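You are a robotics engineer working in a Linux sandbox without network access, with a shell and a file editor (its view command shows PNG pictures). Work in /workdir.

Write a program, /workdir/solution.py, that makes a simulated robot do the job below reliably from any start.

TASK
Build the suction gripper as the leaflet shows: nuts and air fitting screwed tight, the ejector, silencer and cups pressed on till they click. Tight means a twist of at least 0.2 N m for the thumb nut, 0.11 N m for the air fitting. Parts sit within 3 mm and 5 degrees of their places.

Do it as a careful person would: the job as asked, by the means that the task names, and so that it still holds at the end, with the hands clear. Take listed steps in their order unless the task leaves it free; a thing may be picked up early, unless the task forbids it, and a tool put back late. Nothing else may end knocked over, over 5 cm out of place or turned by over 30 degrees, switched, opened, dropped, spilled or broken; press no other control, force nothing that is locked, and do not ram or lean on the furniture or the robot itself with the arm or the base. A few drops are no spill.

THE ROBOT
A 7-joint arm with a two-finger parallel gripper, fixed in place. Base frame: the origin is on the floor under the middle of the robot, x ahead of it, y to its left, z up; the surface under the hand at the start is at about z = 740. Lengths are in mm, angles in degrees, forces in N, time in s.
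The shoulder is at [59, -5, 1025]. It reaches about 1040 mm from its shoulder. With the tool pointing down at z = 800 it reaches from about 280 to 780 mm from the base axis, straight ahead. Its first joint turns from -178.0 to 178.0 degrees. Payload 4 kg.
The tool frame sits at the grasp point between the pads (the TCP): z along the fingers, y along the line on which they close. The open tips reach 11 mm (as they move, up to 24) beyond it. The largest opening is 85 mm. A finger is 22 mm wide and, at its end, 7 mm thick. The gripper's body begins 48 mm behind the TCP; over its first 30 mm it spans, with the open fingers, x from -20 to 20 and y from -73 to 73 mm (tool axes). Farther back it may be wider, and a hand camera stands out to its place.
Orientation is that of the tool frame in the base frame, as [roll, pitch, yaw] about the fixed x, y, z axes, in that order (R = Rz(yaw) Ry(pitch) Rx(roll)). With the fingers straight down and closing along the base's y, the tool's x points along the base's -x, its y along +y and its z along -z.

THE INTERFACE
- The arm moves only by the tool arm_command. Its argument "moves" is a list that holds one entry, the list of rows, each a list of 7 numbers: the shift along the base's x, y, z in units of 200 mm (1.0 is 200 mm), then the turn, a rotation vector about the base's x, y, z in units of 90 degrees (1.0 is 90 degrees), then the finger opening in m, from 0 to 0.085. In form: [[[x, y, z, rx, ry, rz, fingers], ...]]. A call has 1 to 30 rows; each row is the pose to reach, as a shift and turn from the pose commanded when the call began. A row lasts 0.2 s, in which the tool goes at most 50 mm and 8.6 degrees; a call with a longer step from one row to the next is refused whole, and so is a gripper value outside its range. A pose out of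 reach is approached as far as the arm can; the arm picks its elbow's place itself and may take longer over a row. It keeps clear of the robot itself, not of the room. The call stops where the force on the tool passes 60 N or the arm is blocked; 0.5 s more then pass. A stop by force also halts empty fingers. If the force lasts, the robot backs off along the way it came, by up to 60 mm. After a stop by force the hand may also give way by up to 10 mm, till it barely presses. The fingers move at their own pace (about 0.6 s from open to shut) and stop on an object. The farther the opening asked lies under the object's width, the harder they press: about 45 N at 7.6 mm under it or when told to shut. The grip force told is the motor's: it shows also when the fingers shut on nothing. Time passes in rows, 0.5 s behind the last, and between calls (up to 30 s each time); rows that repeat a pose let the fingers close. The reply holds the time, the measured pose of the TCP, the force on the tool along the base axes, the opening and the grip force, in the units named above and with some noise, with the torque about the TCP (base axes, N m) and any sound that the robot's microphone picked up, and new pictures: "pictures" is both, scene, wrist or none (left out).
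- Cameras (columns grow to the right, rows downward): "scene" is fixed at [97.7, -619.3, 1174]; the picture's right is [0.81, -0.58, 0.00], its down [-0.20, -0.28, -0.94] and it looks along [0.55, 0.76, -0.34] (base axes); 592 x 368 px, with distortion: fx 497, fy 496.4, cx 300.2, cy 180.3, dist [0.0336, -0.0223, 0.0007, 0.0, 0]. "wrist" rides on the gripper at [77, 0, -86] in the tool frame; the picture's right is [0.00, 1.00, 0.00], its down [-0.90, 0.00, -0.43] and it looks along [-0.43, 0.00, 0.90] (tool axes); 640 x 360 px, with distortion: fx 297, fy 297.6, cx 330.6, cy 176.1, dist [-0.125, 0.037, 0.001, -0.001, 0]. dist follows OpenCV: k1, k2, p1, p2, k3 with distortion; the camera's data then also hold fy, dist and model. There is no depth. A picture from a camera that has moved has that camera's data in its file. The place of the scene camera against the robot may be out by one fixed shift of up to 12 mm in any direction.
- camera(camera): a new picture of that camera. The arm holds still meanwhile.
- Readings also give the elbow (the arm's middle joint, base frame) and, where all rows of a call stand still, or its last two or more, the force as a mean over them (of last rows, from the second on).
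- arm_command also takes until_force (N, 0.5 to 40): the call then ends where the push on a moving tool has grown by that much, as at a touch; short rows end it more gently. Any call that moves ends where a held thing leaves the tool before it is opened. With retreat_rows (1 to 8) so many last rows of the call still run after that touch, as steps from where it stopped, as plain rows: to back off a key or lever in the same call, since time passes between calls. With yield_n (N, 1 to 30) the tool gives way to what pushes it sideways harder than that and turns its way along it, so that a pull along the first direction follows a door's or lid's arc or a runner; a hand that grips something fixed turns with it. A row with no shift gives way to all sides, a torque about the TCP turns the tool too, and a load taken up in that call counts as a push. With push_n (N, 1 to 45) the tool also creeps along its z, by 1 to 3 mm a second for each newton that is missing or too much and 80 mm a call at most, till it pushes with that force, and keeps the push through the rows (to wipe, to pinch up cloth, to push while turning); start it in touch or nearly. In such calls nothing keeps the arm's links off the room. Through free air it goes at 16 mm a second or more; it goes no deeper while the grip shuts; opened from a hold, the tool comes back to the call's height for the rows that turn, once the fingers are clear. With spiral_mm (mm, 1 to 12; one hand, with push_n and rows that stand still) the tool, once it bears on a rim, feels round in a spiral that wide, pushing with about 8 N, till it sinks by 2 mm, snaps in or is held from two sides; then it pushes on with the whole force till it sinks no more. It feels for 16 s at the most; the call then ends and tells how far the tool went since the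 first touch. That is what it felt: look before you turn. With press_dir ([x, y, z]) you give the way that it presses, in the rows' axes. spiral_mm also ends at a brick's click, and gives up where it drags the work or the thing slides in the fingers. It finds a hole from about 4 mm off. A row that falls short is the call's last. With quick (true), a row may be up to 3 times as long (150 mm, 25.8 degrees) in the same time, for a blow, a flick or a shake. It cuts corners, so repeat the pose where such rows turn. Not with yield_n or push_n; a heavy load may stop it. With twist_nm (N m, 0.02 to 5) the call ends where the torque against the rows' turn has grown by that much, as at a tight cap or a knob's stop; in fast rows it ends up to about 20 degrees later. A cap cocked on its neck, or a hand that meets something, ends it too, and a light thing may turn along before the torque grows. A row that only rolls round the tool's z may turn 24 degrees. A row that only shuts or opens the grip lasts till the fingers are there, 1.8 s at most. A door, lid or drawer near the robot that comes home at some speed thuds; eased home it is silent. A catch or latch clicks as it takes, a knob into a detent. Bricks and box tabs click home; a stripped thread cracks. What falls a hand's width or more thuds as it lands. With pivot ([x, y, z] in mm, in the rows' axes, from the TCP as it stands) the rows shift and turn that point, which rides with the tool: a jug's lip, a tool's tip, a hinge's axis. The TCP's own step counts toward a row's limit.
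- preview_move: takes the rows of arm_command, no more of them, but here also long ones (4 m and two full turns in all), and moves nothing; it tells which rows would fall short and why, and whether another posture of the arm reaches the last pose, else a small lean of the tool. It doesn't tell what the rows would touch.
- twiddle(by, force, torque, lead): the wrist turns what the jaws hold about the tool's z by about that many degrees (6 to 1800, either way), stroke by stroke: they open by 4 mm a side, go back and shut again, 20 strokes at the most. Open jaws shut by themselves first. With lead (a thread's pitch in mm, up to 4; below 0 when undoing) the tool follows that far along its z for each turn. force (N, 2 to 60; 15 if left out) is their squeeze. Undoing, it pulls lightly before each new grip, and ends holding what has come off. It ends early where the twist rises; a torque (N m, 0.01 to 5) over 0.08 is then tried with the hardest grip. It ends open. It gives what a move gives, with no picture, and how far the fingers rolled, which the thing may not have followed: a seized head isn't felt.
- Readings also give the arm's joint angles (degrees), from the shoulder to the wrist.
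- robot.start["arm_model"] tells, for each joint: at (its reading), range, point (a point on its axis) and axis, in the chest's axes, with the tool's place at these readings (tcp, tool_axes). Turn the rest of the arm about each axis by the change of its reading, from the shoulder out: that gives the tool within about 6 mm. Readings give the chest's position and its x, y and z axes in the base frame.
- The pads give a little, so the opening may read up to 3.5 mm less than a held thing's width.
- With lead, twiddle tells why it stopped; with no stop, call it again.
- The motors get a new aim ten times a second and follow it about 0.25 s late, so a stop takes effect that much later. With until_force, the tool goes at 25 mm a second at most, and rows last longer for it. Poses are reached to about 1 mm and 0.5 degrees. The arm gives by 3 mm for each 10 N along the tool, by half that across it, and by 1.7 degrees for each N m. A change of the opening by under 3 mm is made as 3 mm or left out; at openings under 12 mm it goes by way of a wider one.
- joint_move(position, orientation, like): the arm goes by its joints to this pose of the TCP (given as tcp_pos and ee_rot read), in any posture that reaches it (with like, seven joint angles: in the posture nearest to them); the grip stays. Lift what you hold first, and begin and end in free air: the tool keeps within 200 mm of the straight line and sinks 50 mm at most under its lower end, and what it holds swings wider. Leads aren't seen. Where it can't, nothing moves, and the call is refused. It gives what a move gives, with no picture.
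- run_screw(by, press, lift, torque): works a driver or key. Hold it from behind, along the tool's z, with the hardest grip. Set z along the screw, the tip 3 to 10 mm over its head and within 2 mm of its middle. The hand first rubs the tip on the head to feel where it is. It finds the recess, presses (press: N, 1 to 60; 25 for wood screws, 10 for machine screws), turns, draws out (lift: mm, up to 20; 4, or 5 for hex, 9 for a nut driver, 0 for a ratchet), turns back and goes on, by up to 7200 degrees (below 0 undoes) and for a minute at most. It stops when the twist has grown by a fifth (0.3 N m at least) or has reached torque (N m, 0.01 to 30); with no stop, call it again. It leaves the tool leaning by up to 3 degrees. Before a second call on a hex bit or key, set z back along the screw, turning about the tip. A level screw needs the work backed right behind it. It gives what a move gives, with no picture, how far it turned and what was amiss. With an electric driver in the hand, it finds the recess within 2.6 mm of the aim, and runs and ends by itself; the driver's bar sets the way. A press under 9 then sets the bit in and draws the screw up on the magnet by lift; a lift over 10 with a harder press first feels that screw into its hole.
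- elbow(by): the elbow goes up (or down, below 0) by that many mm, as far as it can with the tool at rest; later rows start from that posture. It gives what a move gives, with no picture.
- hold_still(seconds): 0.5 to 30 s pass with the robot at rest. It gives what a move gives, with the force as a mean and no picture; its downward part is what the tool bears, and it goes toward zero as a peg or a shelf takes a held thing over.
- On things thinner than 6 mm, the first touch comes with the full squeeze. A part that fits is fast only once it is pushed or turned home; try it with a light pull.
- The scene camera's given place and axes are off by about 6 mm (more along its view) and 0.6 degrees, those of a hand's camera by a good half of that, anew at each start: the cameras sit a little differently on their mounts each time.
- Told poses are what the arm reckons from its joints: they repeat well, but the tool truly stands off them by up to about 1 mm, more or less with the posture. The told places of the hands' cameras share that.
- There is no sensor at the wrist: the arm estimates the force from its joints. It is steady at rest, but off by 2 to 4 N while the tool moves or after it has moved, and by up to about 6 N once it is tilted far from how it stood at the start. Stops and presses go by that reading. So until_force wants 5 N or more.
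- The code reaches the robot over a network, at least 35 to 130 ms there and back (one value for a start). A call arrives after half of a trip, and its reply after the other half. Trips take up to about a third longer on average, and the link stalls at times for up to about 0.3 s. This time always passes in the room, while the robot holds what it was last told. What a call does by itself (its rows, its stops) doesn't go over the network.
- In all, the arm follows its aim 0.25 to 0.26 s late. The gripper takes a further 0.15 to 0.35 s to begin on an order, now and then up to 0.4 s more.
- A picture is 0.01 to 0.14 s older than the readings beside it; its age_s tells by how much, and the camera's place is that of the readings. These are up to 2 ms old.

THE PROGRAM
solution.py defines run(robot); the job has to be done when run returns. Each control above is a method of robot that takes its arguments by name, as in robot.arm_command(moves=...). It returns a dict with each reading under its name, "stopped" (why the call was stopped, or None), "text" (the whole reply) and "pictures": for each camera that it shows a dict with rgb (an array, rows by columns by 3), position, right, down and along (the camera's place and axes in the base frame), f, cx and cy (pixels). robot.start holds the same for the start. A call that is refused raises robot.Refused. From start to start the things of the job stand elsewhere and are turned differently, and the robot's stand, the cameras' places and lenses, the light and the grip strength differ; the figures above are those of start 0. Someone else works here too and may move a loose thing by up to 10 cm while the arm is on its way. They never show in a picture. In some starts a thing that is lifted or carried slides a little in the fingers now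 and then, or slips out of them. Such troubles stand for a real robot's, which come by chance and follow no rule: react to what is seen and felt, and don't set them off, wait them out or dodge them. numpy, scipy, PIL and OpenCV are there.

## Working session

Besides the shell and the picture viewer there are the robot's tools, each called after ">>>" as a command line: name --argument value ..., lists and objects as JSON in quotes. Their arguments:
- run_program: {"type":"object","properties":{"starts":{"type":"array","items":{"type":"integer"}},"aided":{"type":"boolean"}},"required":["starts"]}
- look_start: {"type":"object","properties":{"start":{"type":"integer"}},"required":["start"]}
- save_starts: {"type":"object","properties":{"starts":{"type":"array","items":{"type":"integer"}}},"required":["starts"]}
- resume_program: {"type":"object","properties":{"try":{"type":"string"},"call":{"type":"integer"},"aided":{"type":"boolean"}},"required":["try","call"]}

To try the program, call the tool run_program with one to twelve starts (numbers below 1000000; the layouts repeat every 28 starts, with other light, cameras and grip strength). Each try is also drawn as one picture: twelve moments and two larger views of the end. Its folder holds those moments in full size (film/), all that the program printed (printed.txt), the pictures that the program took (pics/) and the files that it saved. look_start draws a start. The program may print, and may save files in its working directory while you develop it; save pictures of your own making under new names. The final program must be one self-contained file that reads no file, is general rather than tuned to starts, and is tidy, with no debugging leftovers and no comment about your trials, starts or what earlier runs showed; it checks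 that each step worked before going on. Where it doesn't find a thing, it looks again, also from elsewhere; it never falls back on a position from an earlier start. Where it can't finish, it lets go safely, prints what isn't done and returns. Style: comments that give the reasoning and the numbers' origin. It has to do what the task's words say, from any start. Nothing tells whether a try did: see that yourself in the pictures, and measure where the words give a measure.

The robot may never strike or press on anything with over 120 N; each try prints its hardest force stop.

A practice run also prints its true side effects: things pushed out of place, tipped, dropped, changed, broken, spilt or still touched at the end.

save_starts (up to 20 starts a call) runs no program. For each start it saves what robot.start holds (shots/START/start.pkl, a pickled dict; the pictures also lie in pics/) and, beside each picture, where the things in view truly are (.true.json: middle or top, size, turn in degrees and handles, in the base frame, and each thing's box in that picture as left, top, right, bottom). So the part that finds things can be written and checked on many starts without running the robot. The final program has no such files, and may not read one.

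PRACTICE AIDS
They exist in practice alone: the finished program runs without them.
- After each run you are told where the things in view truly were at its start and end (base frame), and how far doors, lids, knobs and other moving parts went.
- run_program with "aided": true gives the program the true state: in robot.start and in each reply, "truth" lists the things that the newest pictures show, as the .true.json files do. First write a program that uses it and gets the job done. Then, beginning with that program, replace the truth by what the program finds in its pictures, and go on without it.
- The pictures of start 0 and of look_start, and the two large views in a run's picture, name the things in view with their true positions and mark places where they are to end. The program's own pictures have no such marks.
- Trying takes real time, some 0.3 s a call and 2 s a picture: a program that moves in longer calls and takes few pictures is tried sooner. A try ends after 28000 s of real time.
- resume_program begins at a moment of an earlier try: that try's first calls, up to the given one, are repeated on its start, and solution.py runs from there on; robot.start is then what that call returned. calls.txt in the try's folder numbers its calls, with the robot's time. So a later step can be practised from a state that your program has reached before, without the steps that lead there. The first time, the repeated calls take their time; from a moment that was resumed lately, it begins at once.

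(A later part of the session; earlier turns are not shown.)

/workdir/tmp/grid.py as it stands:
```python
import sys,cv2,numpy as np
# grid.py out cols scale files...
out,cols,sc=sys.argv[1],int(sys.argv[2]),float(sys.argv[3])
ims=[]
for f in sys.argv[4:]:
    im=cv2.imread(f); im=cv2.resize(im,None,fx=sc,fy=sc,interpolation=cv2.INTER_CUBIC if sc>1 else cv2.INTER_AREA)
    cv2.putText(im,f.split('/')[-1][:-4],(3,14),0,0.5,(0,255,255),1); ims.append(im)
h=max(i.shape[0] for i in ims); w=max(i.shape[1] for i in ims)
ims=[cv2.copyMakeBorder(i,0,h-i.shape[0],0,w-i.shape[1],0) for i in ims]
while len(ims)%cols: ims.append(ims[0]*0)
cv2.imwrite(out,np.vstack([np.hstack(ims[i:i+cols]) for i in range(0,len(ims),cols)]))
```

View /workdir/tmp/a.png

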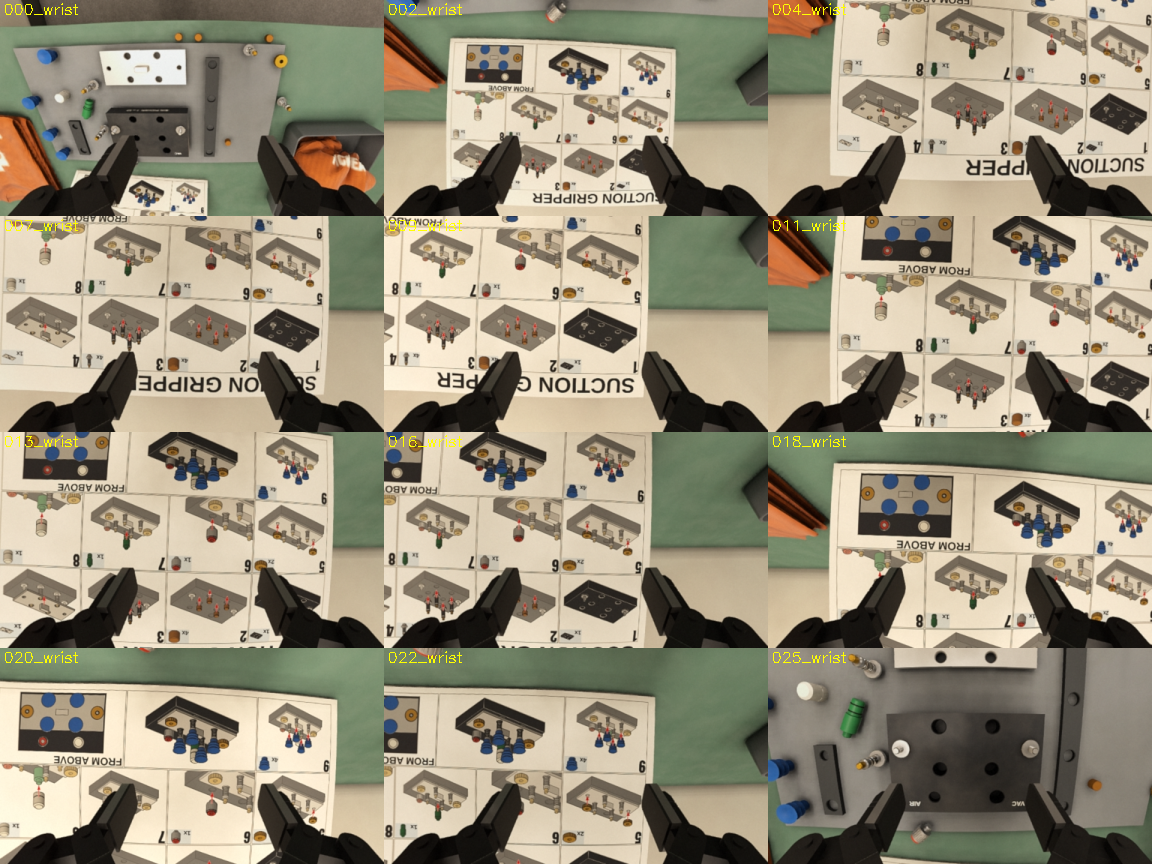

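```bash
cd /workdir; python3 - <<'E'
import cv2,numpy as np
P='runs/003_start0/pics/'
a=cv2.imread(P+'007_wrist.png')[::-1,::-1]
b=cv2.imread(P+'020_wrist.png')[::-1,::-1]
c=cv2.imread(P+'013_wrist.png')[::-1,::-1]
cv2.imwrite('tmp/a.png',cv2.resize(a[100:360,80:640],None,fx=2.8,fy=2.8,interpolation=cv2.INTER_CUBIC))
cv2.imwrite('tmp/b.png',cv2.resize(np.vstack([c[110:260,70:640],b[150:310,70:640]]),None,fx=2.8,fy=2.8,interpolation=cv2.INTER_CUBIC))
E
```

```text
(no output)
```

View /workdir/tmp/a.png

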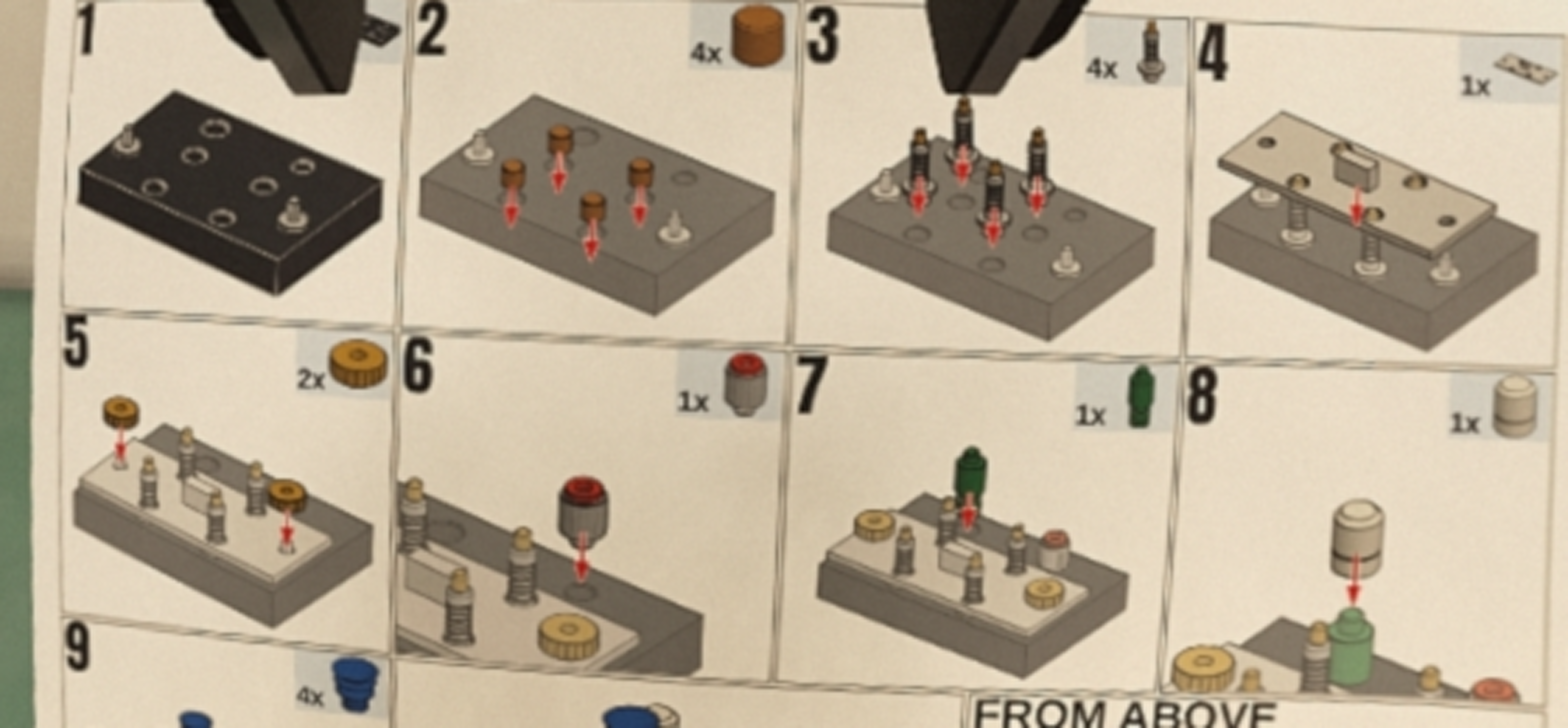

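View /workdir/tmp/b.png

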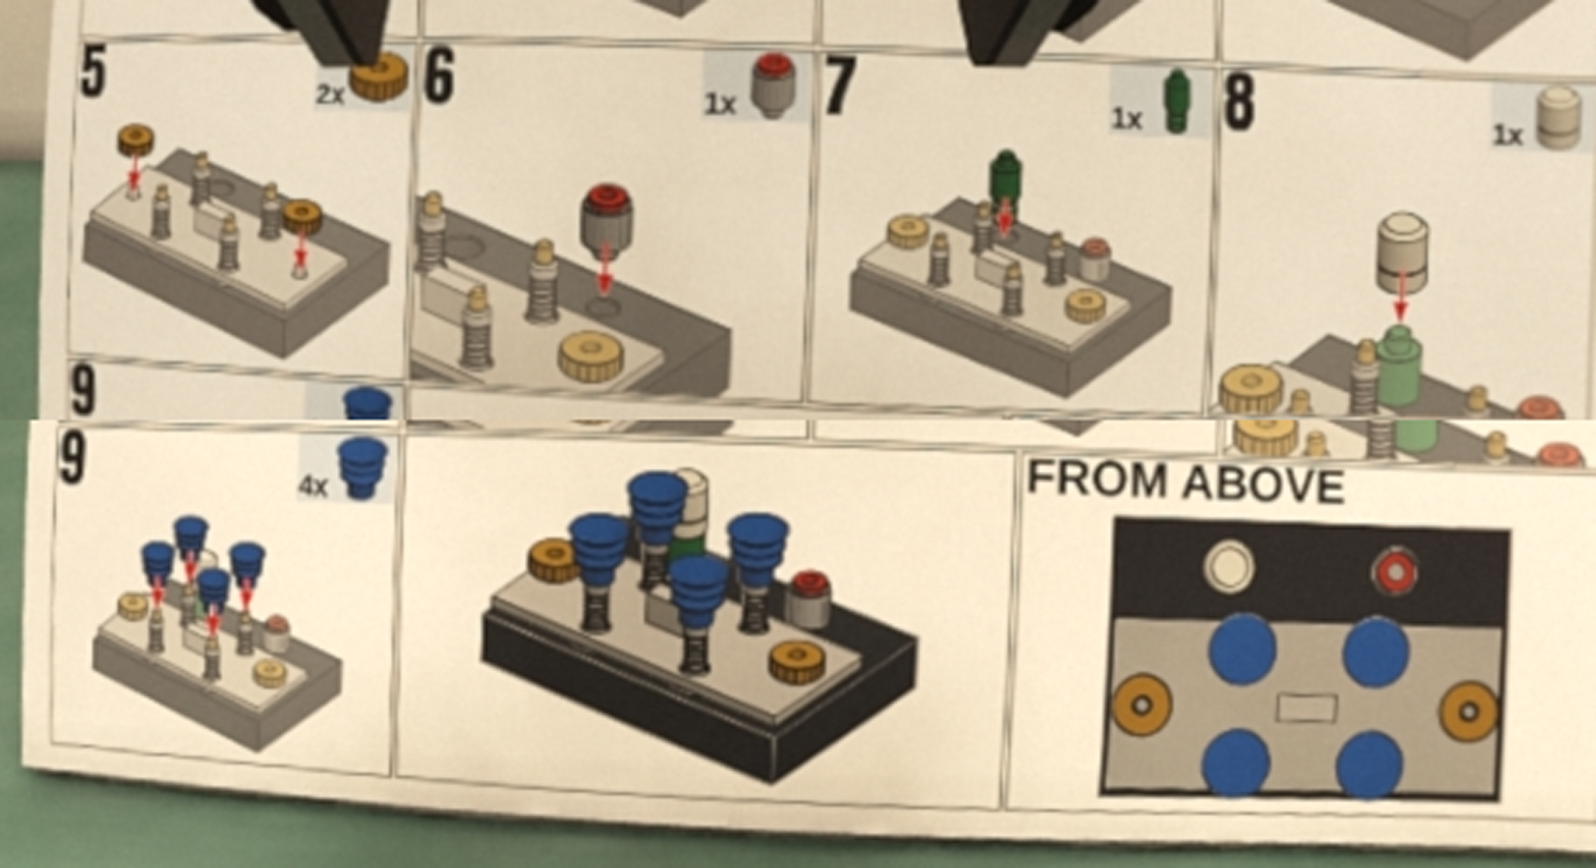

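View /workdir/tmp/m_scene_6.png

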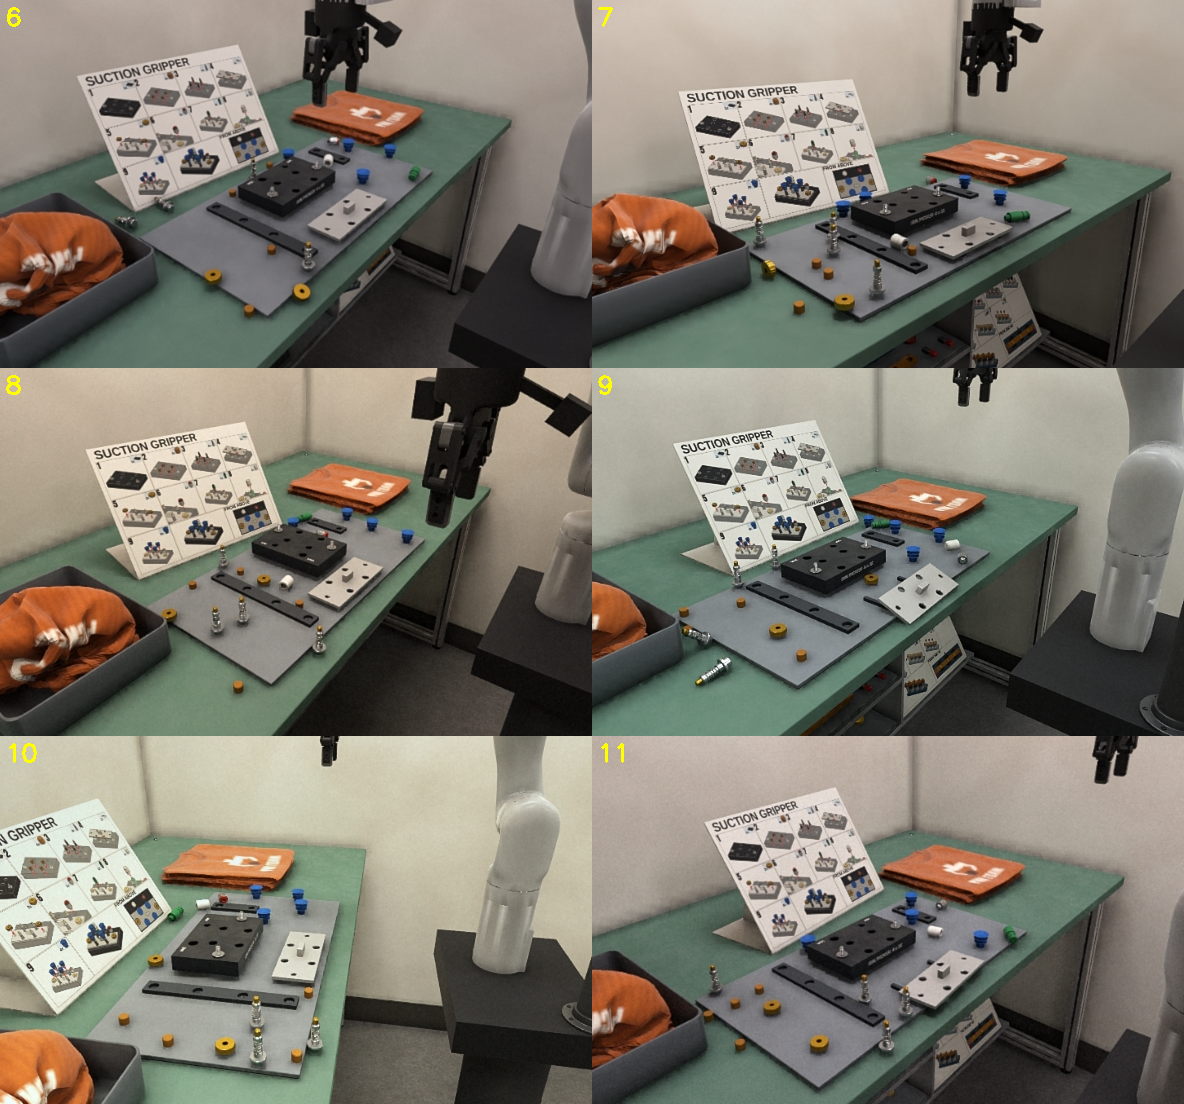

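View /workdir/tmp/m_scene_12.png

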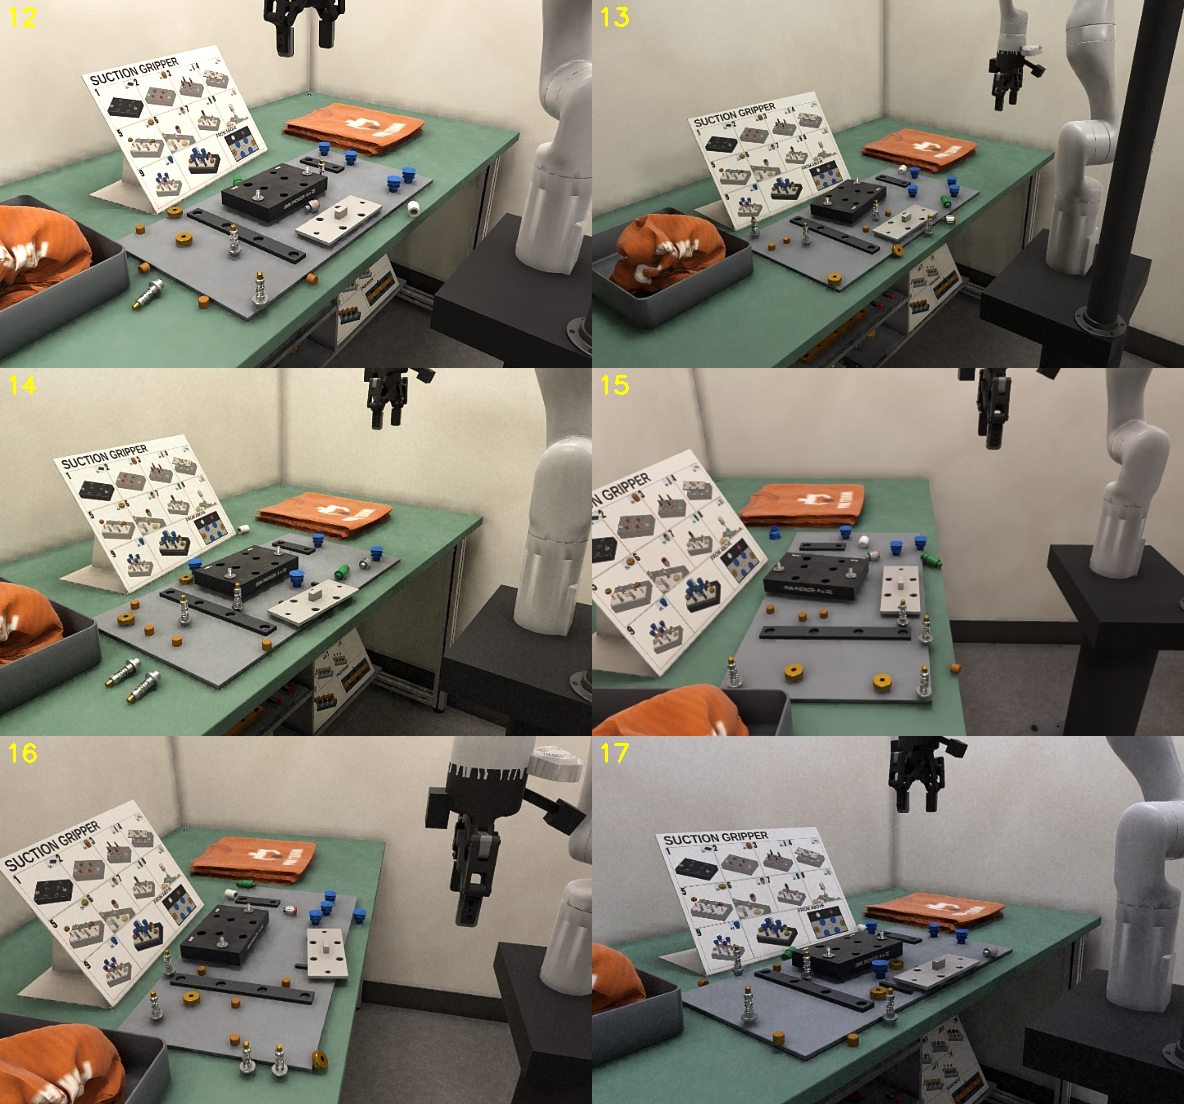

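>>> save_starts --starts '[28,29,30,37,43,56]'

```text
shots/28: start.pkl, pics/000_scene.true.json, pics/000_wrist.true.json
shots/29: start.pkl, pics/000_scene.true.json, pics/000_wrist.true.json
shots/30: start.pkl, pics/000_scene.true.json, pics/000_wrist.true.json
shots/37: start.pkl, pics/000_scene.true.json, pics/000_wrist.true.json
shots/43: start.pkl, pics/000_scene.true.json, pics/000_wrist.true.json
shots/56: start.pkl, pics/000_scene.true.json, pics/000_wrist.true.json
```

```bash
cd /workdir; cat > tmp/tr.py <<'E'
import json,pickle,sys
for s in sys.argv[1:]:
    th={}
    for c in ['scene','wrist']:
        for t in json.load(open(f'/workdir/shots/{s}/pics/000_{c}.true.json'))['things']:
            th[(t['name'],tuple(t['centre']))]=t
    d=pickle.load(open(f'/workdir/shots/{s}/start.pkl','rb'))
    w=d['pictures']['wrist']
    print('==',s,d['tcp_pos'],d['ee_rot'],d['pictures']['scene']['position'],w['f'],w['cx'],w['cy'],w['dist'],w['position']-d['tcp_pos'],w['along'])
    print('; '.join(f"{k[0].split()[-1]} {[int(v) for v in k[1]]} y{int(t['yaw'])} t{t['tilt']}" for k,t in sorted(th.items())))
E
python3 tmp/tr.py 28 56 29 37 43; python3 tmp/tr.py 1 2 3 4 5 | grep ==; python3 - <<'E'
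import json
for s in (8,13,15):
  for t in json.load(open(f'/workdir/shots/{s}/pics/000_scene.true.json'))['things']:
    if 'manif' in t['name']: print(t)
E
```

```text
== 28 [517.8, -78.8, 1035.7] [180.0, 0.0, -180.0] [  30.7 -560.1 1190.6] 297.0 330.6 176.1 [-0.125  0.037  0.001 -0.001  0.   ] [-78.    0.1  85.9] [ 0.4299  0.0025 -0.9028]
fitting [766, -36, 761] y-131 t91; filter [431, 108, 747] y-111 t0; filter [431, 300, 747] y100 t0; filter [432, 149, 747] y57 t0; filter [693, 228, 757] y151 t0; plate [493, 30, 770] y-90 t0; stem [455, 255, 779] y21 t0; stem [531, -93, 779] y-131 t0; stem [577, 354, 769] y102 t0; stem [651, -94, 779] y66 t0; cartridge [595, -126, 761] y65 t90; manifold [654, 30, 778] y-90 t0; silencer [558, -180, 765] y-90 t0; cup [460, -181, 765] y164 t0; nut [477, 329, 757] y-59 t0; nut [705, 350, 749] y-33 t20
== 56 [385.9, 249.9, 1112.8] [180.0, 0.1, -179.9] [  25.9 -528.4 1247. ] 297.0 330.6 176.1 [-0.125  0.037  0.001 -0.001  0.   ] [-77.9   0.1  86.1] [ 0.431   0.0025 -0.9024]
fitting [766, -36, 761] y-131 t91; filter [431, 108, 747] y-111 t0; filter [431, 300, 747] y100 t0; filter [432, 149, 747] y57 t0; filter [693, 228, 757] y151 t0; plate [493, 30, 770] y-90 t0; stem [455, 255, 779] y21 t0; stem [531, -93, 779] y-131 t0; stem [577, 354, 769] y102 t0; stem [651, -94, 779] y66 t0; cartridge [595, -126, 761] y65 t90; manifold [654, 30, 778] y-90 t0; silencer [558, -180, 765] y-90 t0; cup [460, -181, 765] y164 t0; nut [477, 329, 757] y-59 t0; nut [705, 350, 749] y-33 t20
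== 29 [504.3, -202.6, 1010.4] [-180.0, 0.0, -179.9] [ 200.   834.7 1090. ] 297.0 330.6 176.1 [-0.125  0.037  0.001 -0.001  0.   ] [-77.2   0.6  86.3] [ 4.300e-01  9.000e-04 -9.028e-01]
fitting [575, -247, 761] y157 t90; filter [509, 207, 757] y92 t0; filter [573, 379, 747] y-84 t180; filter [701, 328, 757] y-19 t0; filter [757, 237, 757] y76 t0; plate [525, -1, 770] y89 t0; stem [480, 338, 779] y147 t0; stem [530, 257, 779] y-42 t0; stem [620, 303, 779] y72 t0; stem [764, 308, 779] y-50 t0; cartridge [648, -101, 761] y-8 t90; manifold [654, 30, 778] y-90 t0; silencer [515, -221, 761] y166 t90; cup [752, 170, 765] y-128 t0; nut [436, 183, 752] y-125 t47; nut [444, 252, 757] y-41 t0
== 37 [404.6, -219.2, 1089.5] [-180.0, 0.1, -179.9] [ -96.8  778.3 1214.7] 297.0 330.6 176.1 [-0.125  0.037  0.001 -0.001  0.   ] [-77.5  -0.7  86.1] [ 0.4303 -0.001  -0.9027]
fitting [413, -80, 761] y-152 t90; filter [434, 392, 757] y72 t0; filter [645, 343, 757] y176 t0; filter [652, 450, 747] y-82 t0; filter [698, 426, 757] y-21 t0; plate [399, 106, 767] y-88 t23; stem [517, 494, 749] y36 t99; stem [599, 465, 766] y3 t45; stem [710, 299, 779] y-66 t0; stem [716, 197, 779] y-121 t0; cartridge [691, -144, 761] y-34 t90; manifold [604, 130, 778] y-90 t0; silencer [470, -131, 762] y-29 t90; cup [641, -136, 765] y26 t0; nut [512, 122, 757] y-75 t0; nut [516, 367, 757] y-105 t0
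== 43 [500.6, -51.6, 1071.6] [-180.0, 0.0, -179.9] [ 464.1 1037.6 1088.5] 297.0 330.6 176.1 [-0.125  0.037  0.001 -0.001  0.   ] [-76.5   0.7  83.9] [ 4.299e-01 -7.000e-04 -9.029e-01]
fitting [611, -17, 761] y-59 t90; filter [451, 365, 748] y63 t90; filter [689, 223, 757] y116 t0; filter [727, 234, 757] y176 t0; filter [795, 209, 757] y-54 t0; plate [543, 130, 770] y-90 t0; stem [498, 303, 779] y70 t0; stem [506, 434, 779] y152 t0; stem [538, 252, 779] y52 t0; stem [795, 419, 779] y31 t0; cartridge [472, -11, 754] y-138 t101; manifold [719, 99, 778] y171 t0; silencer [637, -91, 762] y176 t90; cup [879, -163, 755] y-176 t180; nut [569, 413, 757] y-124 t0; nut [710, 392, 757] y38 t0
== 1 [395.1, 235.0, 1112.2] [-180.0, 0.0, -180.0] [ 146.   748.7 1267.7] 297.0 330.6 176.1 [-0.125  0.037  0.001 -0.001  0.   ] [-76.1  -0.7  86.2] [ 0.4286  0.0014 -0.9035]
== 2 [458.3, -34.9, 1041.0] [-179.9, 0.0, 179.9] [ 149.1  838.6 1146.6] 297.0 330.6 176.1 [-0.125  0.037  0.001 -0.001  0.   ] [-76.8   1.2  86.2] [ 4.299e-01 -5.000e-04 -9.029e-01]
== 3 [301.9, -347.0, 1104.9] [180.0, 0.0, 180.0] [  17.5  754.1 1208.9] 297.0 330.6 176.1 [-0.125  0.037  0.001 -0.001  0.   ] [-76.1   1.   85.9] [ 4.312e-01 -2.000e-04 -9.023e-01]
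== 4 [484.5, 51.6, 1008.1] [180.0, 0.1, -180.0] [  24.3  871.  1139.5] 297.0 330.6 176.1 [-0.125  0.037  0.001 -0.001  0.   ] [-77.4   0.9  86.1] [ 4.318e-01  8.000e-04 -9.020e-01]
== 5 [367.8, 274.9, 1103.3] [179.9, 0.0, -179.9] [ -52.4  742.1 1202.3] 297.0 330.6 176.1 [-0.125  0.037  0.001 -0.001  0.   ] [-77.    0.3  86.3] [ 4.305e-01  8.000e-04 -9.026e-01]
{'name': 'gripper manifold', 'centre': [600.0, 153.0, 778.0], 'size': [190.0, 126.0, 57.0], 'yaw': 1.0, 'tilt': 0, 'foot_top_z': [750.0, 807.0], 'box': [251, 155, 347, 210]}
{'name': 'gripper manifold', 'centre': [626.0, 85.0, 778.0], 'size': [190.0, 126.0, 57.0], 'yaw': 100.0, 'tilt': 0, 'foot_top_z': [750.0, 807.0], 'box': [218, 177, 295, 224]}
{'name': 'gripper manifold', 'centre': [719.0, 99.0, 778.0], 'size': [190.0, 126.0, 57.0], 'yaw': 171.0, 'tilt': 0, 'foot_top_z': [750.0, 807.0], 'box': [171, 184, 277, 232]}
```

```bash
cd /workdir
mkdir -p exp; cat > exp/base.py <<'E'
import numpy as np, cv2, pickle
from scipy.spatial.transform import Rotation as Rot
def RM(e): return Rot.from_euler('xyz',e,degrees=True).as_matrix()
def RV(v): return Rot.from_rotvec(v,degrees=True).as_matrix()
def RZ(a): return RV([0,0,a])
def RY(a): return RV([0,a,0])
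R0=RM([180,0,180])
CAM=np.array([77,0,-86.])
def short(o):
    ex=[l for l in o['text'].split('\n') if not l.startswith(('time_s','tcp_pos','ee_rot','wrist_force','torque:','grip_width','grasp_force','joint angles','elbow','chest','joints allow','pictures','truth'))]
    return f"t{o['time_s']} p{o['tcp_pos']} r{o['ee_rot']} F{o['wrist_force']} T{o['torque']} w{o['grip_width']} g{o['grasp_force']} stop={o['stopped']} "+' | '.join(ex)
class Arm:
    def __init__(s,robot):
        s.r=robot; s.o=robot.start; s.g=min(0.085,robot.start['grip_width']/1000) if robot.start['grasp_force']<3 else 0.0; s.shots=[]; s.v=False
    @property
    def p(s): return np.array(s.o['tcp_pos'],float)
    @property
    def R(s): return RM(s.o['ee_rot'])
    def call(s,name,**k):
        s.o=getattr(s.r,name)(**k)
        if s.v: print(name,short(s.o))
        return s.o
    def go(s,p,R=None,g=None,step=45,astep=8,hold=1,rv=None,**k):
        if g is not None: s.g=g/1000
        if R is None: R=s.R
        d=np.array(p,float)-s.p
        if rv is None: rv=Rot.from_matrix(R@s.R.T).as_rotvec(degrees=True)
        rv=np.array(rv,float)
        n=max(1,int(np.ceil(max(np.linalg.norm(d)/step,np.linalg.norm(rv)/astep))))
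        done=0
        while done<n:
            m=min(n-done,30-hold)
            rows=[list(d*(i+1)/n/200)+list(rv*(i+1)/n/90)+[s.g] for i in range(m)]
            done+=m
            if done==n: rows+= [rows[-1]]*hold
            o=s.call('arm_command',moves=[rows],**k)
            if o['stopped']: break
        return o
    def grip(s,g):
        s.g=g/1000
        return s.call('arm_command',moves=[[[0]*6+[s.g]]*2])
    def still(s,n=2,**k):
        return s.call('arm_command',moves=[[[0]*6+[s.g]]*n],**k)
    def shot(s,tag='',cam='wrist'):
        o=s.r.camera(camera=cam); d=dict(o['pictures'][cam]); d.update(tag=tag,p=s.p,R=s.R,q=s.o['joint angles'],w=s.o['grip_width'],truth=o.get('truth'),cam=cam)
        s.shots.append(d); return d
    def save(s): pickle.dump(s.shots,open('shots.pkl','wb'))
    def jm(s,p,R,like=None):
        k={} if like is None else dict(like=list(like))
        return s.call('joint_move',position=[float(v) for v in p],orientation=[float(v) for v in Rot.from_matrix(R).as_euler('xyz',degrees=True)],**k)
    def look(s,target,dist,yaw=0,pitch=0,tag='',lift=True):
        R=RZ(yaw)@RY(-pitch)@R0
        cam=np.array(target,float)-dist*(R@np.array([-0.43,0,0.903]))
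        p=cam-R@CAM
        if lift and np.linalg.norm((p-s.p)[:2])>30:
            z=max(p[2],s.p[2],900)
            s.go([*s.p[:2],z],hold=0); s.go([*p[:2],z],R,hold=0)
        s.go(p,R); return s.shot(tag)
def truth(robot,a=None):
    return robot.start['truth']
E
cat > exp/e1.py <<'E'
def run(robot):
    a=Arm(robot)
    print(str(robot.start['truth'])[:600])
    M=[604,180,785]
    a.go([560,180,980],R0); a.shot('man'); print(short(a.o),a.o['joint angles'])
    for yaw in (0,60,120,180,240):
        a.go([604,180,900],RZ(yaw)@R0); a.shot('man%d'%yaw); print(short(a.o),a.o['joint angles'])
    a.go([604,180,900],RZ(120)@R0)
    a.look([604,180,785],170,90,-25,'manTop')
    a.look([604,180,785],200,90,15,'manObl')
    a.look([420,200,765],170,90,-25,'plate')
    a.look([449,52,761],135,90,-20,'ej')
    a.look([432,-20,761],135,90,-20,'fit')
    a.look([504,551,749],135,90,-20,'stems')
    a.look([563,396,779],170,90,25,'stemup')
    a.look([653,451,757],150,90,0,'nut')
    a.look([719,223,765],170,20,10,'cup')
    a.go([500,300,1000],RZ(60)@R0)
    # hand in front of the scene camera
    sc=robot.start['pictures']['scene']; c=sc['position']+sc['along']*520-sc['down']*(-60)
    az=np.degrees(np.arctan2(sc['along'][1],sc['along'][0]))
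    print(c,az)
    for y in (az+90,az+180):
        a.go([c[0],c[1],c[2]],RZ(y)@R0); a.shot('hand','scene'); print(short(a.o))
    for g in (60,40,30,20,10,0):
        a.grip(g); a.shot('hand%d'%g,'scene');a.shot('fing%d'%g); print(short(a.o))
    a.save()
E
cat exp/base.py exp/e1.py > solution.py
```

```text
(no output)
```

>>> run_program --starts '[14]' --aided true

```text
start 14: the program ran to its end; ended at 79 s after 72 calls; force stops 0; side effects: none; picture: runs/005_start14/film.png
truly, at the start (base frame, mm): gripper manifold middle [604.0, 180.0, 778.0], turned -90.0 degrees; bronze filter middle [590.0, 452.0, 757.0], turned -23.0 degrees; cup stem middle [522.0, 304.0, 779.0], turned -158.0 degrees; bronze filter middle [689.0, 405.0, 757.0], turned -170.0 degrees; cup stem middle [477.0, 554.0, 749.0], turned -165.0 degrees; bronze filter middle [525.0, 449.0, 757.0], turned -60.0 degrees; cup stem middle [563.0, 396.0, 779.0], turned -11.0 degrees; bronze filter middle [398.0, 374.0, 757.0], turned 32.0 degrees; cup stem middle [531.0, 549.0, 749.0], turned 175.0 degrees; clamp plate middle [420.0, 200.0, 770.0], turned 85.0 degrees; thumb nut middle [698.0, 270.0, 757.0], turned -38.0 degrees; thumb nut middle [653.0, 451.0, 757.0], turned -165.0 degrees; air fitting middle [432.0, -20.0, 761.0], turned 4.0 degrees; ejector cartridge middle [449.0, 52.0, 761.0], turned 11.0 degrees; silencer middle [838.0, -69.0, 752.0], turned 169.0 degrees; suction cup middle [719.0, 223.0, 765.0], turned 91.0 degrees
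truly, at the end (base frame, mm): gripper manifold middle [604.0, 180.0, 778.0], turned -90.0 degrees; bronze filter middle [590.0, 452.0, 757.0], turned -23.0 degrees; cup stem middle [522.0, 304.0, 779.0], turned -158.0 degrees; bronze filter middle [689.0, 405.0, 757.0], turned -170.0 degrees; cup stem middle [477.0, 554.0, 749.0], turned -165.0 degrees; bronze filter middle [525.0, 449.0, 757.0], turned -60.0 degrees; cup stem middle [563.0, 396.0, 779.0], turned -11.0 degrees; bronze filter middle [398.0, 374.0, 757.0], turned 32.0 degrees; cup stem middle [531.0, 549.0, 749.0], turned 175.0 degrees; clamp plate middle [420.0, 200.0, 770.0], turned 85.0 degrees; thumb nut middle [698.0, 270.0, 757.0], turned -38.0 degrees; thumb nut middle [653.0, 451.0, 757.0], turned -165.0 degrees; air fitting middle [432.0, -20.0, 761.0], turned 4.0 degrees; silencer middle [838.0, -69.0, 752.0], turned 169.0 degrees; suction cup middle [719.0, 223.0, 765.0], turned 91.0 degrees; suction cup middle [434.0, -80.0, 765.0], turned -66.0 degrees
nze filter', 'centre': [590.0, 452.0, 757.0], 'size': [16.0, 16.0, 14.0], 'yaw': -23.0, 'tilt': 0, 'foot_top_z': [750.0, 764.0]}, {'name': 'cup stem', 'centre': [522.0, 304.0, 779.0], 'size': [24.0, 24.0, 58.0], 'yaw': -158.0, 'tilt': 0, 'foot_top_z': [750.0, 808.0]}, {'name': 'bronze filter', 'centre': [689.0, 405.0, 757.0], 'size': [16.0, 16.0, 14.0], 'yaw': -170.0, 'tilt': 0, 'foot_top_z': [750.0, 764.0]}, {'name': 'cup stem', 'cen
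t2.4 p[559.9, 180.2, 979.9] r[-179.9, 0.0, -179.9] F[-0.2, -1.1, 0.2] T[0.16, -0.14, -0.02] w85.2 g0.1 stop=None  [48.0, 40.3, 54.5, 74.6, -32.2, 80.9, -175.3]
t3.9 p[604.4, 179.2, 899.8] r[180.0, 0.0, -179.9] F[0.8, -1.1, 1.0] T[0.11, 0.11, 0.04] w85.2 g0.0 stop=None  [42.3, 49.3, 50.4, 72.2, -37.3, 74.8, -172.8]
t6.4 p[603.3, 180.5, 900.5] r[179.8, 0.0, -120.3] F[1.5, -0.6, 0.6] T[0.08, 0.15, -0.02] w85.2 g0.1 stop=None  [36.4, 45.6, 36.3, 71.8, -26.7, 70.9, -120.1]
t8.9 p[605.0, 180.2, 899.8] r[180.0, 0.1, -60.0] F[0.2, -1.1, -0.3] T[0.21, 0.01, -0.04] w85.2 g0.0 stop=None  [29.1, 43.5, 21.5, 71.2, -15.8, 68.1, -67.2]
t11.4 p[603.8, 179.9, 900.2] r[-180.0, -0.1, 0.2] F[1.0, -2.6, 0.0] T[0.47, 0.08, -0.01] w85.2 g0.1 stop=None  [22.3, 42.4, 8.0, 71.3, -5.9, 66.6, -13.9]
t14.0 p[603.7, 180.0, 899.5] r[179.9, -0.1, 59.9] F[0.1, -1.4, 0.2] T[0.29, 0.02, -0.09] w85.2 g0.1 stop=None  [14.6, 42.9, -7.1, 70.9, 5.2, 66.4, 38.0]
[212.656 535.786 953.692] -55.437028019654626
t65.9 p[211.8, 536.2, 953.4] r[-179.9, 0.0, -145.4] F[0.9, -2.1, -0.1] T[0.31, 0.08, 0.11] w85.2 g0.1 stop=None 
t69.2 p[214.0, 535.3, 954.5] r[179.8, 0.1, -55.5] F[0.6, -2.0, 0.8] T[0.26, -0.04, -0.08] w85.2 g0.1 stop=None 
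t70.7 p[213.9, 535.3, 954.3] r[179.8, 0.0, -55.6] F[0.9, -1.9, 0.8] T[0.25, -0.01, -0.08] w60.1 g0.1 stop=None mean force: [0.7, -1.95, 0.8]
t72.3 p[213.9, 535.3, 954.3] r[179.8, 0.0, -55.6] F[0.8, -2.0, 0.9] T[0.27, -0.03, -0.08] w40.0 g0.1 stop=None mean force: [0.69, -1.97, 0.81]
t73.8 p[213.9, 535.3, 954.3] r[179.8, 0.0, -55.6] F[0.7, -2.1, 0.8] T[0.28, -0.03, -0.08] w30.0 g0.1 stop=None mean force: [0.7, -1.97, 0.82]
t75.2 p[213.9, 535.3, 954.3] r[179.8, 0.0, -55.6] F[0.8, -2.1, 1.0] T[0.28, -0.02, -0.08] w20.0 g0.0 stop=None mean force: [0.7, -1.97, 0.83]
t76.8 p[213.9, 535.3, 954.3] r[179.8, 0.0, -55.6] F[0.7, -2.2, 0.9] T[0.28, -0.05, -0.08] w10.0 g0.1 stop=None mean force: [0.75, -1.97, 0.81]
t78.6 p[213.9, 535.3, 954.4] r[179.8, 0.0, -55.6] F[0.7, -1.9, 0.9] T[0.24, -0.04, -0.09] w0.0 g28.0 stop=None mean force: [0.73, -1.99, 0.86]
```

```bash
cd /workdir; cat > tmp/sh.py <<'E'
import sys,cv2,pickle,numpy as np
# sh.py run cols scale idx... [crop=x0,y0,x1,y1]
run,cols,sc=sys.argv[1],int(sys.argv[2]),float(sys.argv[3])
import glob
S=pickle.load(open(glob.glob(f'runs/{run}*/shots.pkl')[0],'rb'))
crop=None; idx=[]
for a in sys.argv[4:]:
    if a.startswith('crop='): crop=[int(v) for v in a[5:].split(',')]
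    elif '-' in a[1:]: x,y=a.split('-'); idx+=list(range(int(x),int(y)+1))
    else: idx.append(int(a))
if not idx: print([(i,s['tag']) for i,s in enumerate(S)]); sys.exit()
ims=[]
for i in idx:
    im=S[i]['rgb'][:,:,::-1].copy()
    if crop: im=im[crop[1]:crop[3],crop[0]:crop[2]]
    im=cv2.resize(im,None,fx=sc,fy=sc,interpolation=cv2.INTER_CUBIC if sc>1 else cv2.INTER_AREA)
    cv2.putText(im,f"{i} {S[i]['tag']}",(3,14),0,0.5,(0,255,255),1); ims.append(im)
h=max(i.shape[0] for i in ims); w=max(i.shape[1] for i in ims)
ims=[cv2.copyMakeBorder(i,0,h-i.shape[0],0,w-i.shape[1],0) for i in ims]
while len(ims)%cols: ims.append(ims[0]*0)
cv2.imwrite('tmp/a.png',np.vstack([np.hstack(ims[i:i+cols]) for i in range(0,len(ims),cols)]))
E
python3 tmp/sh.py 005 1 1; python3 tmp/sh.py 005 2 1 6-13
```

```text
[(0, 'man'), (1, 'man0'), (2, 'man60'), (3, 'man120'), (4, 'man180'), (5, 'man240'), (6, 'manTop'), (7, 'manObl'), (8, 'plate'), (9, 'ej'), (10, 'fit'), (11, 'stems'), (12, 'stemup'), (13, 'nut'), (14, 'cup'), (15, 'hand'), (16, 'hand'), (17, 'hand60'), (18, 'fing60'), (19, 'hand40'), (20, 'fing40'), (21, 'hand30'), (22, 'fing30'), (23, 'hand20'), (24, 'fing20'), (25, 'hand10'), (26, 'fing10'), (27, 'hand0'), (28, 'fing0')]
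```

View /workdir/tmp/a.png

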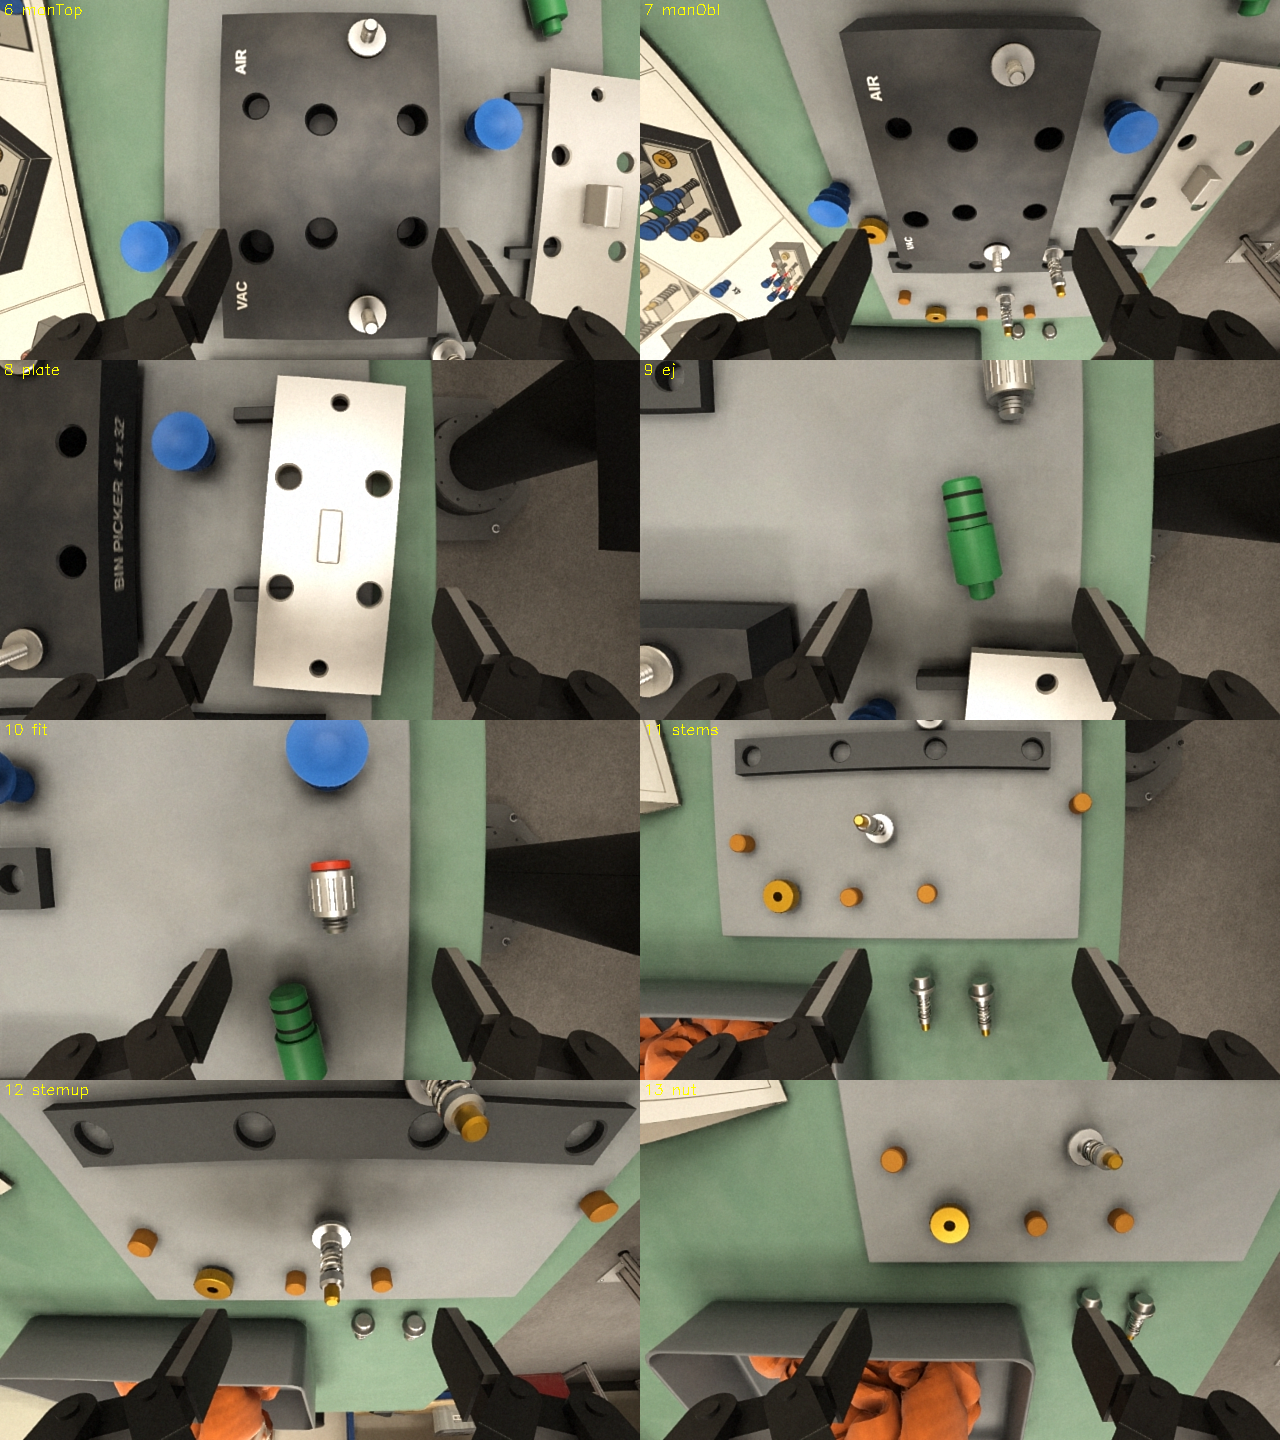

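```bash
cd /workdir; python3 - <<'E'
import pickle,numpy as np,cv2
S=pickle.load(open('runs/005_start14/shots.pkl','rb'))
for i in range(6,16): print(i,S[i]['tag'],S[i]['p'],S[i]['q'])
ims=[cv2.resize(S[i]['rgb'][:,:,::-1][0:200,200:400],None,fx=2.2,fy=2.2,interpolation=cv2.INTER_CUBIC) for i in (15,16,19,27)]
f=[cv2.resize(S[i]['rgb'][:,:,::-1][140:360,110:550],None,fx=1,fy=1) for i in (18,20,22,24,26,28)]
top=np.hstack(ims[:3]); 
cv2.imwrite('tmp/a.png',np.vstack([top,np.hstack(f[:3]),np.hstack(f[3:])]))
E
```

```text
6 manTop [603.8 212.4 843.9] [46.6, 60.6, 36.8, 57.1, -8.9, 79.2, -110.8]
7 manObl [603.9 146.8 873.5] [19.0, 42.7, 21.9, 80.9, -34.3, 62.2, -75.5]
8 plate [419.7 232.8 823.5] [66.2, 47.7, 35.8, 92.6, -7.1, 62.0, -122.6]
9 ej [449.6  81.1 788.8] [48.9, 43.7, 34.9, 109.8, -7.0, 39.9, -105.0]
10 fit [432.9  10.9 788.7] [42.2, 40.8, 35.8, 118.0, -5.5, 31.7, -98.1]
11 stems [488.8 471.  896.2] [53.6, 76.3, 28.2, 1.2, -14.6, 117.9, -138.1]
12 stemup [563.6 371.5 841.1] [28.9, 47.0, 6.3, 80.4, -37.6, 48.1, -90.8]
13 nut [637.6 449.2 878.6] [36.9, 75.9, 22.4, 2.3, -25.3, 99.2, -126.7]
14 cup [712.2 220.7 833.3] [33.0, 58.2, 35.6, 59.3, -35.2, 61.5, -159.8]
15 hand [211.8 536.2 953.4] [106.8, 71.1, 106.7, 71.4, -76.3, 111.2, -175.5]
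```

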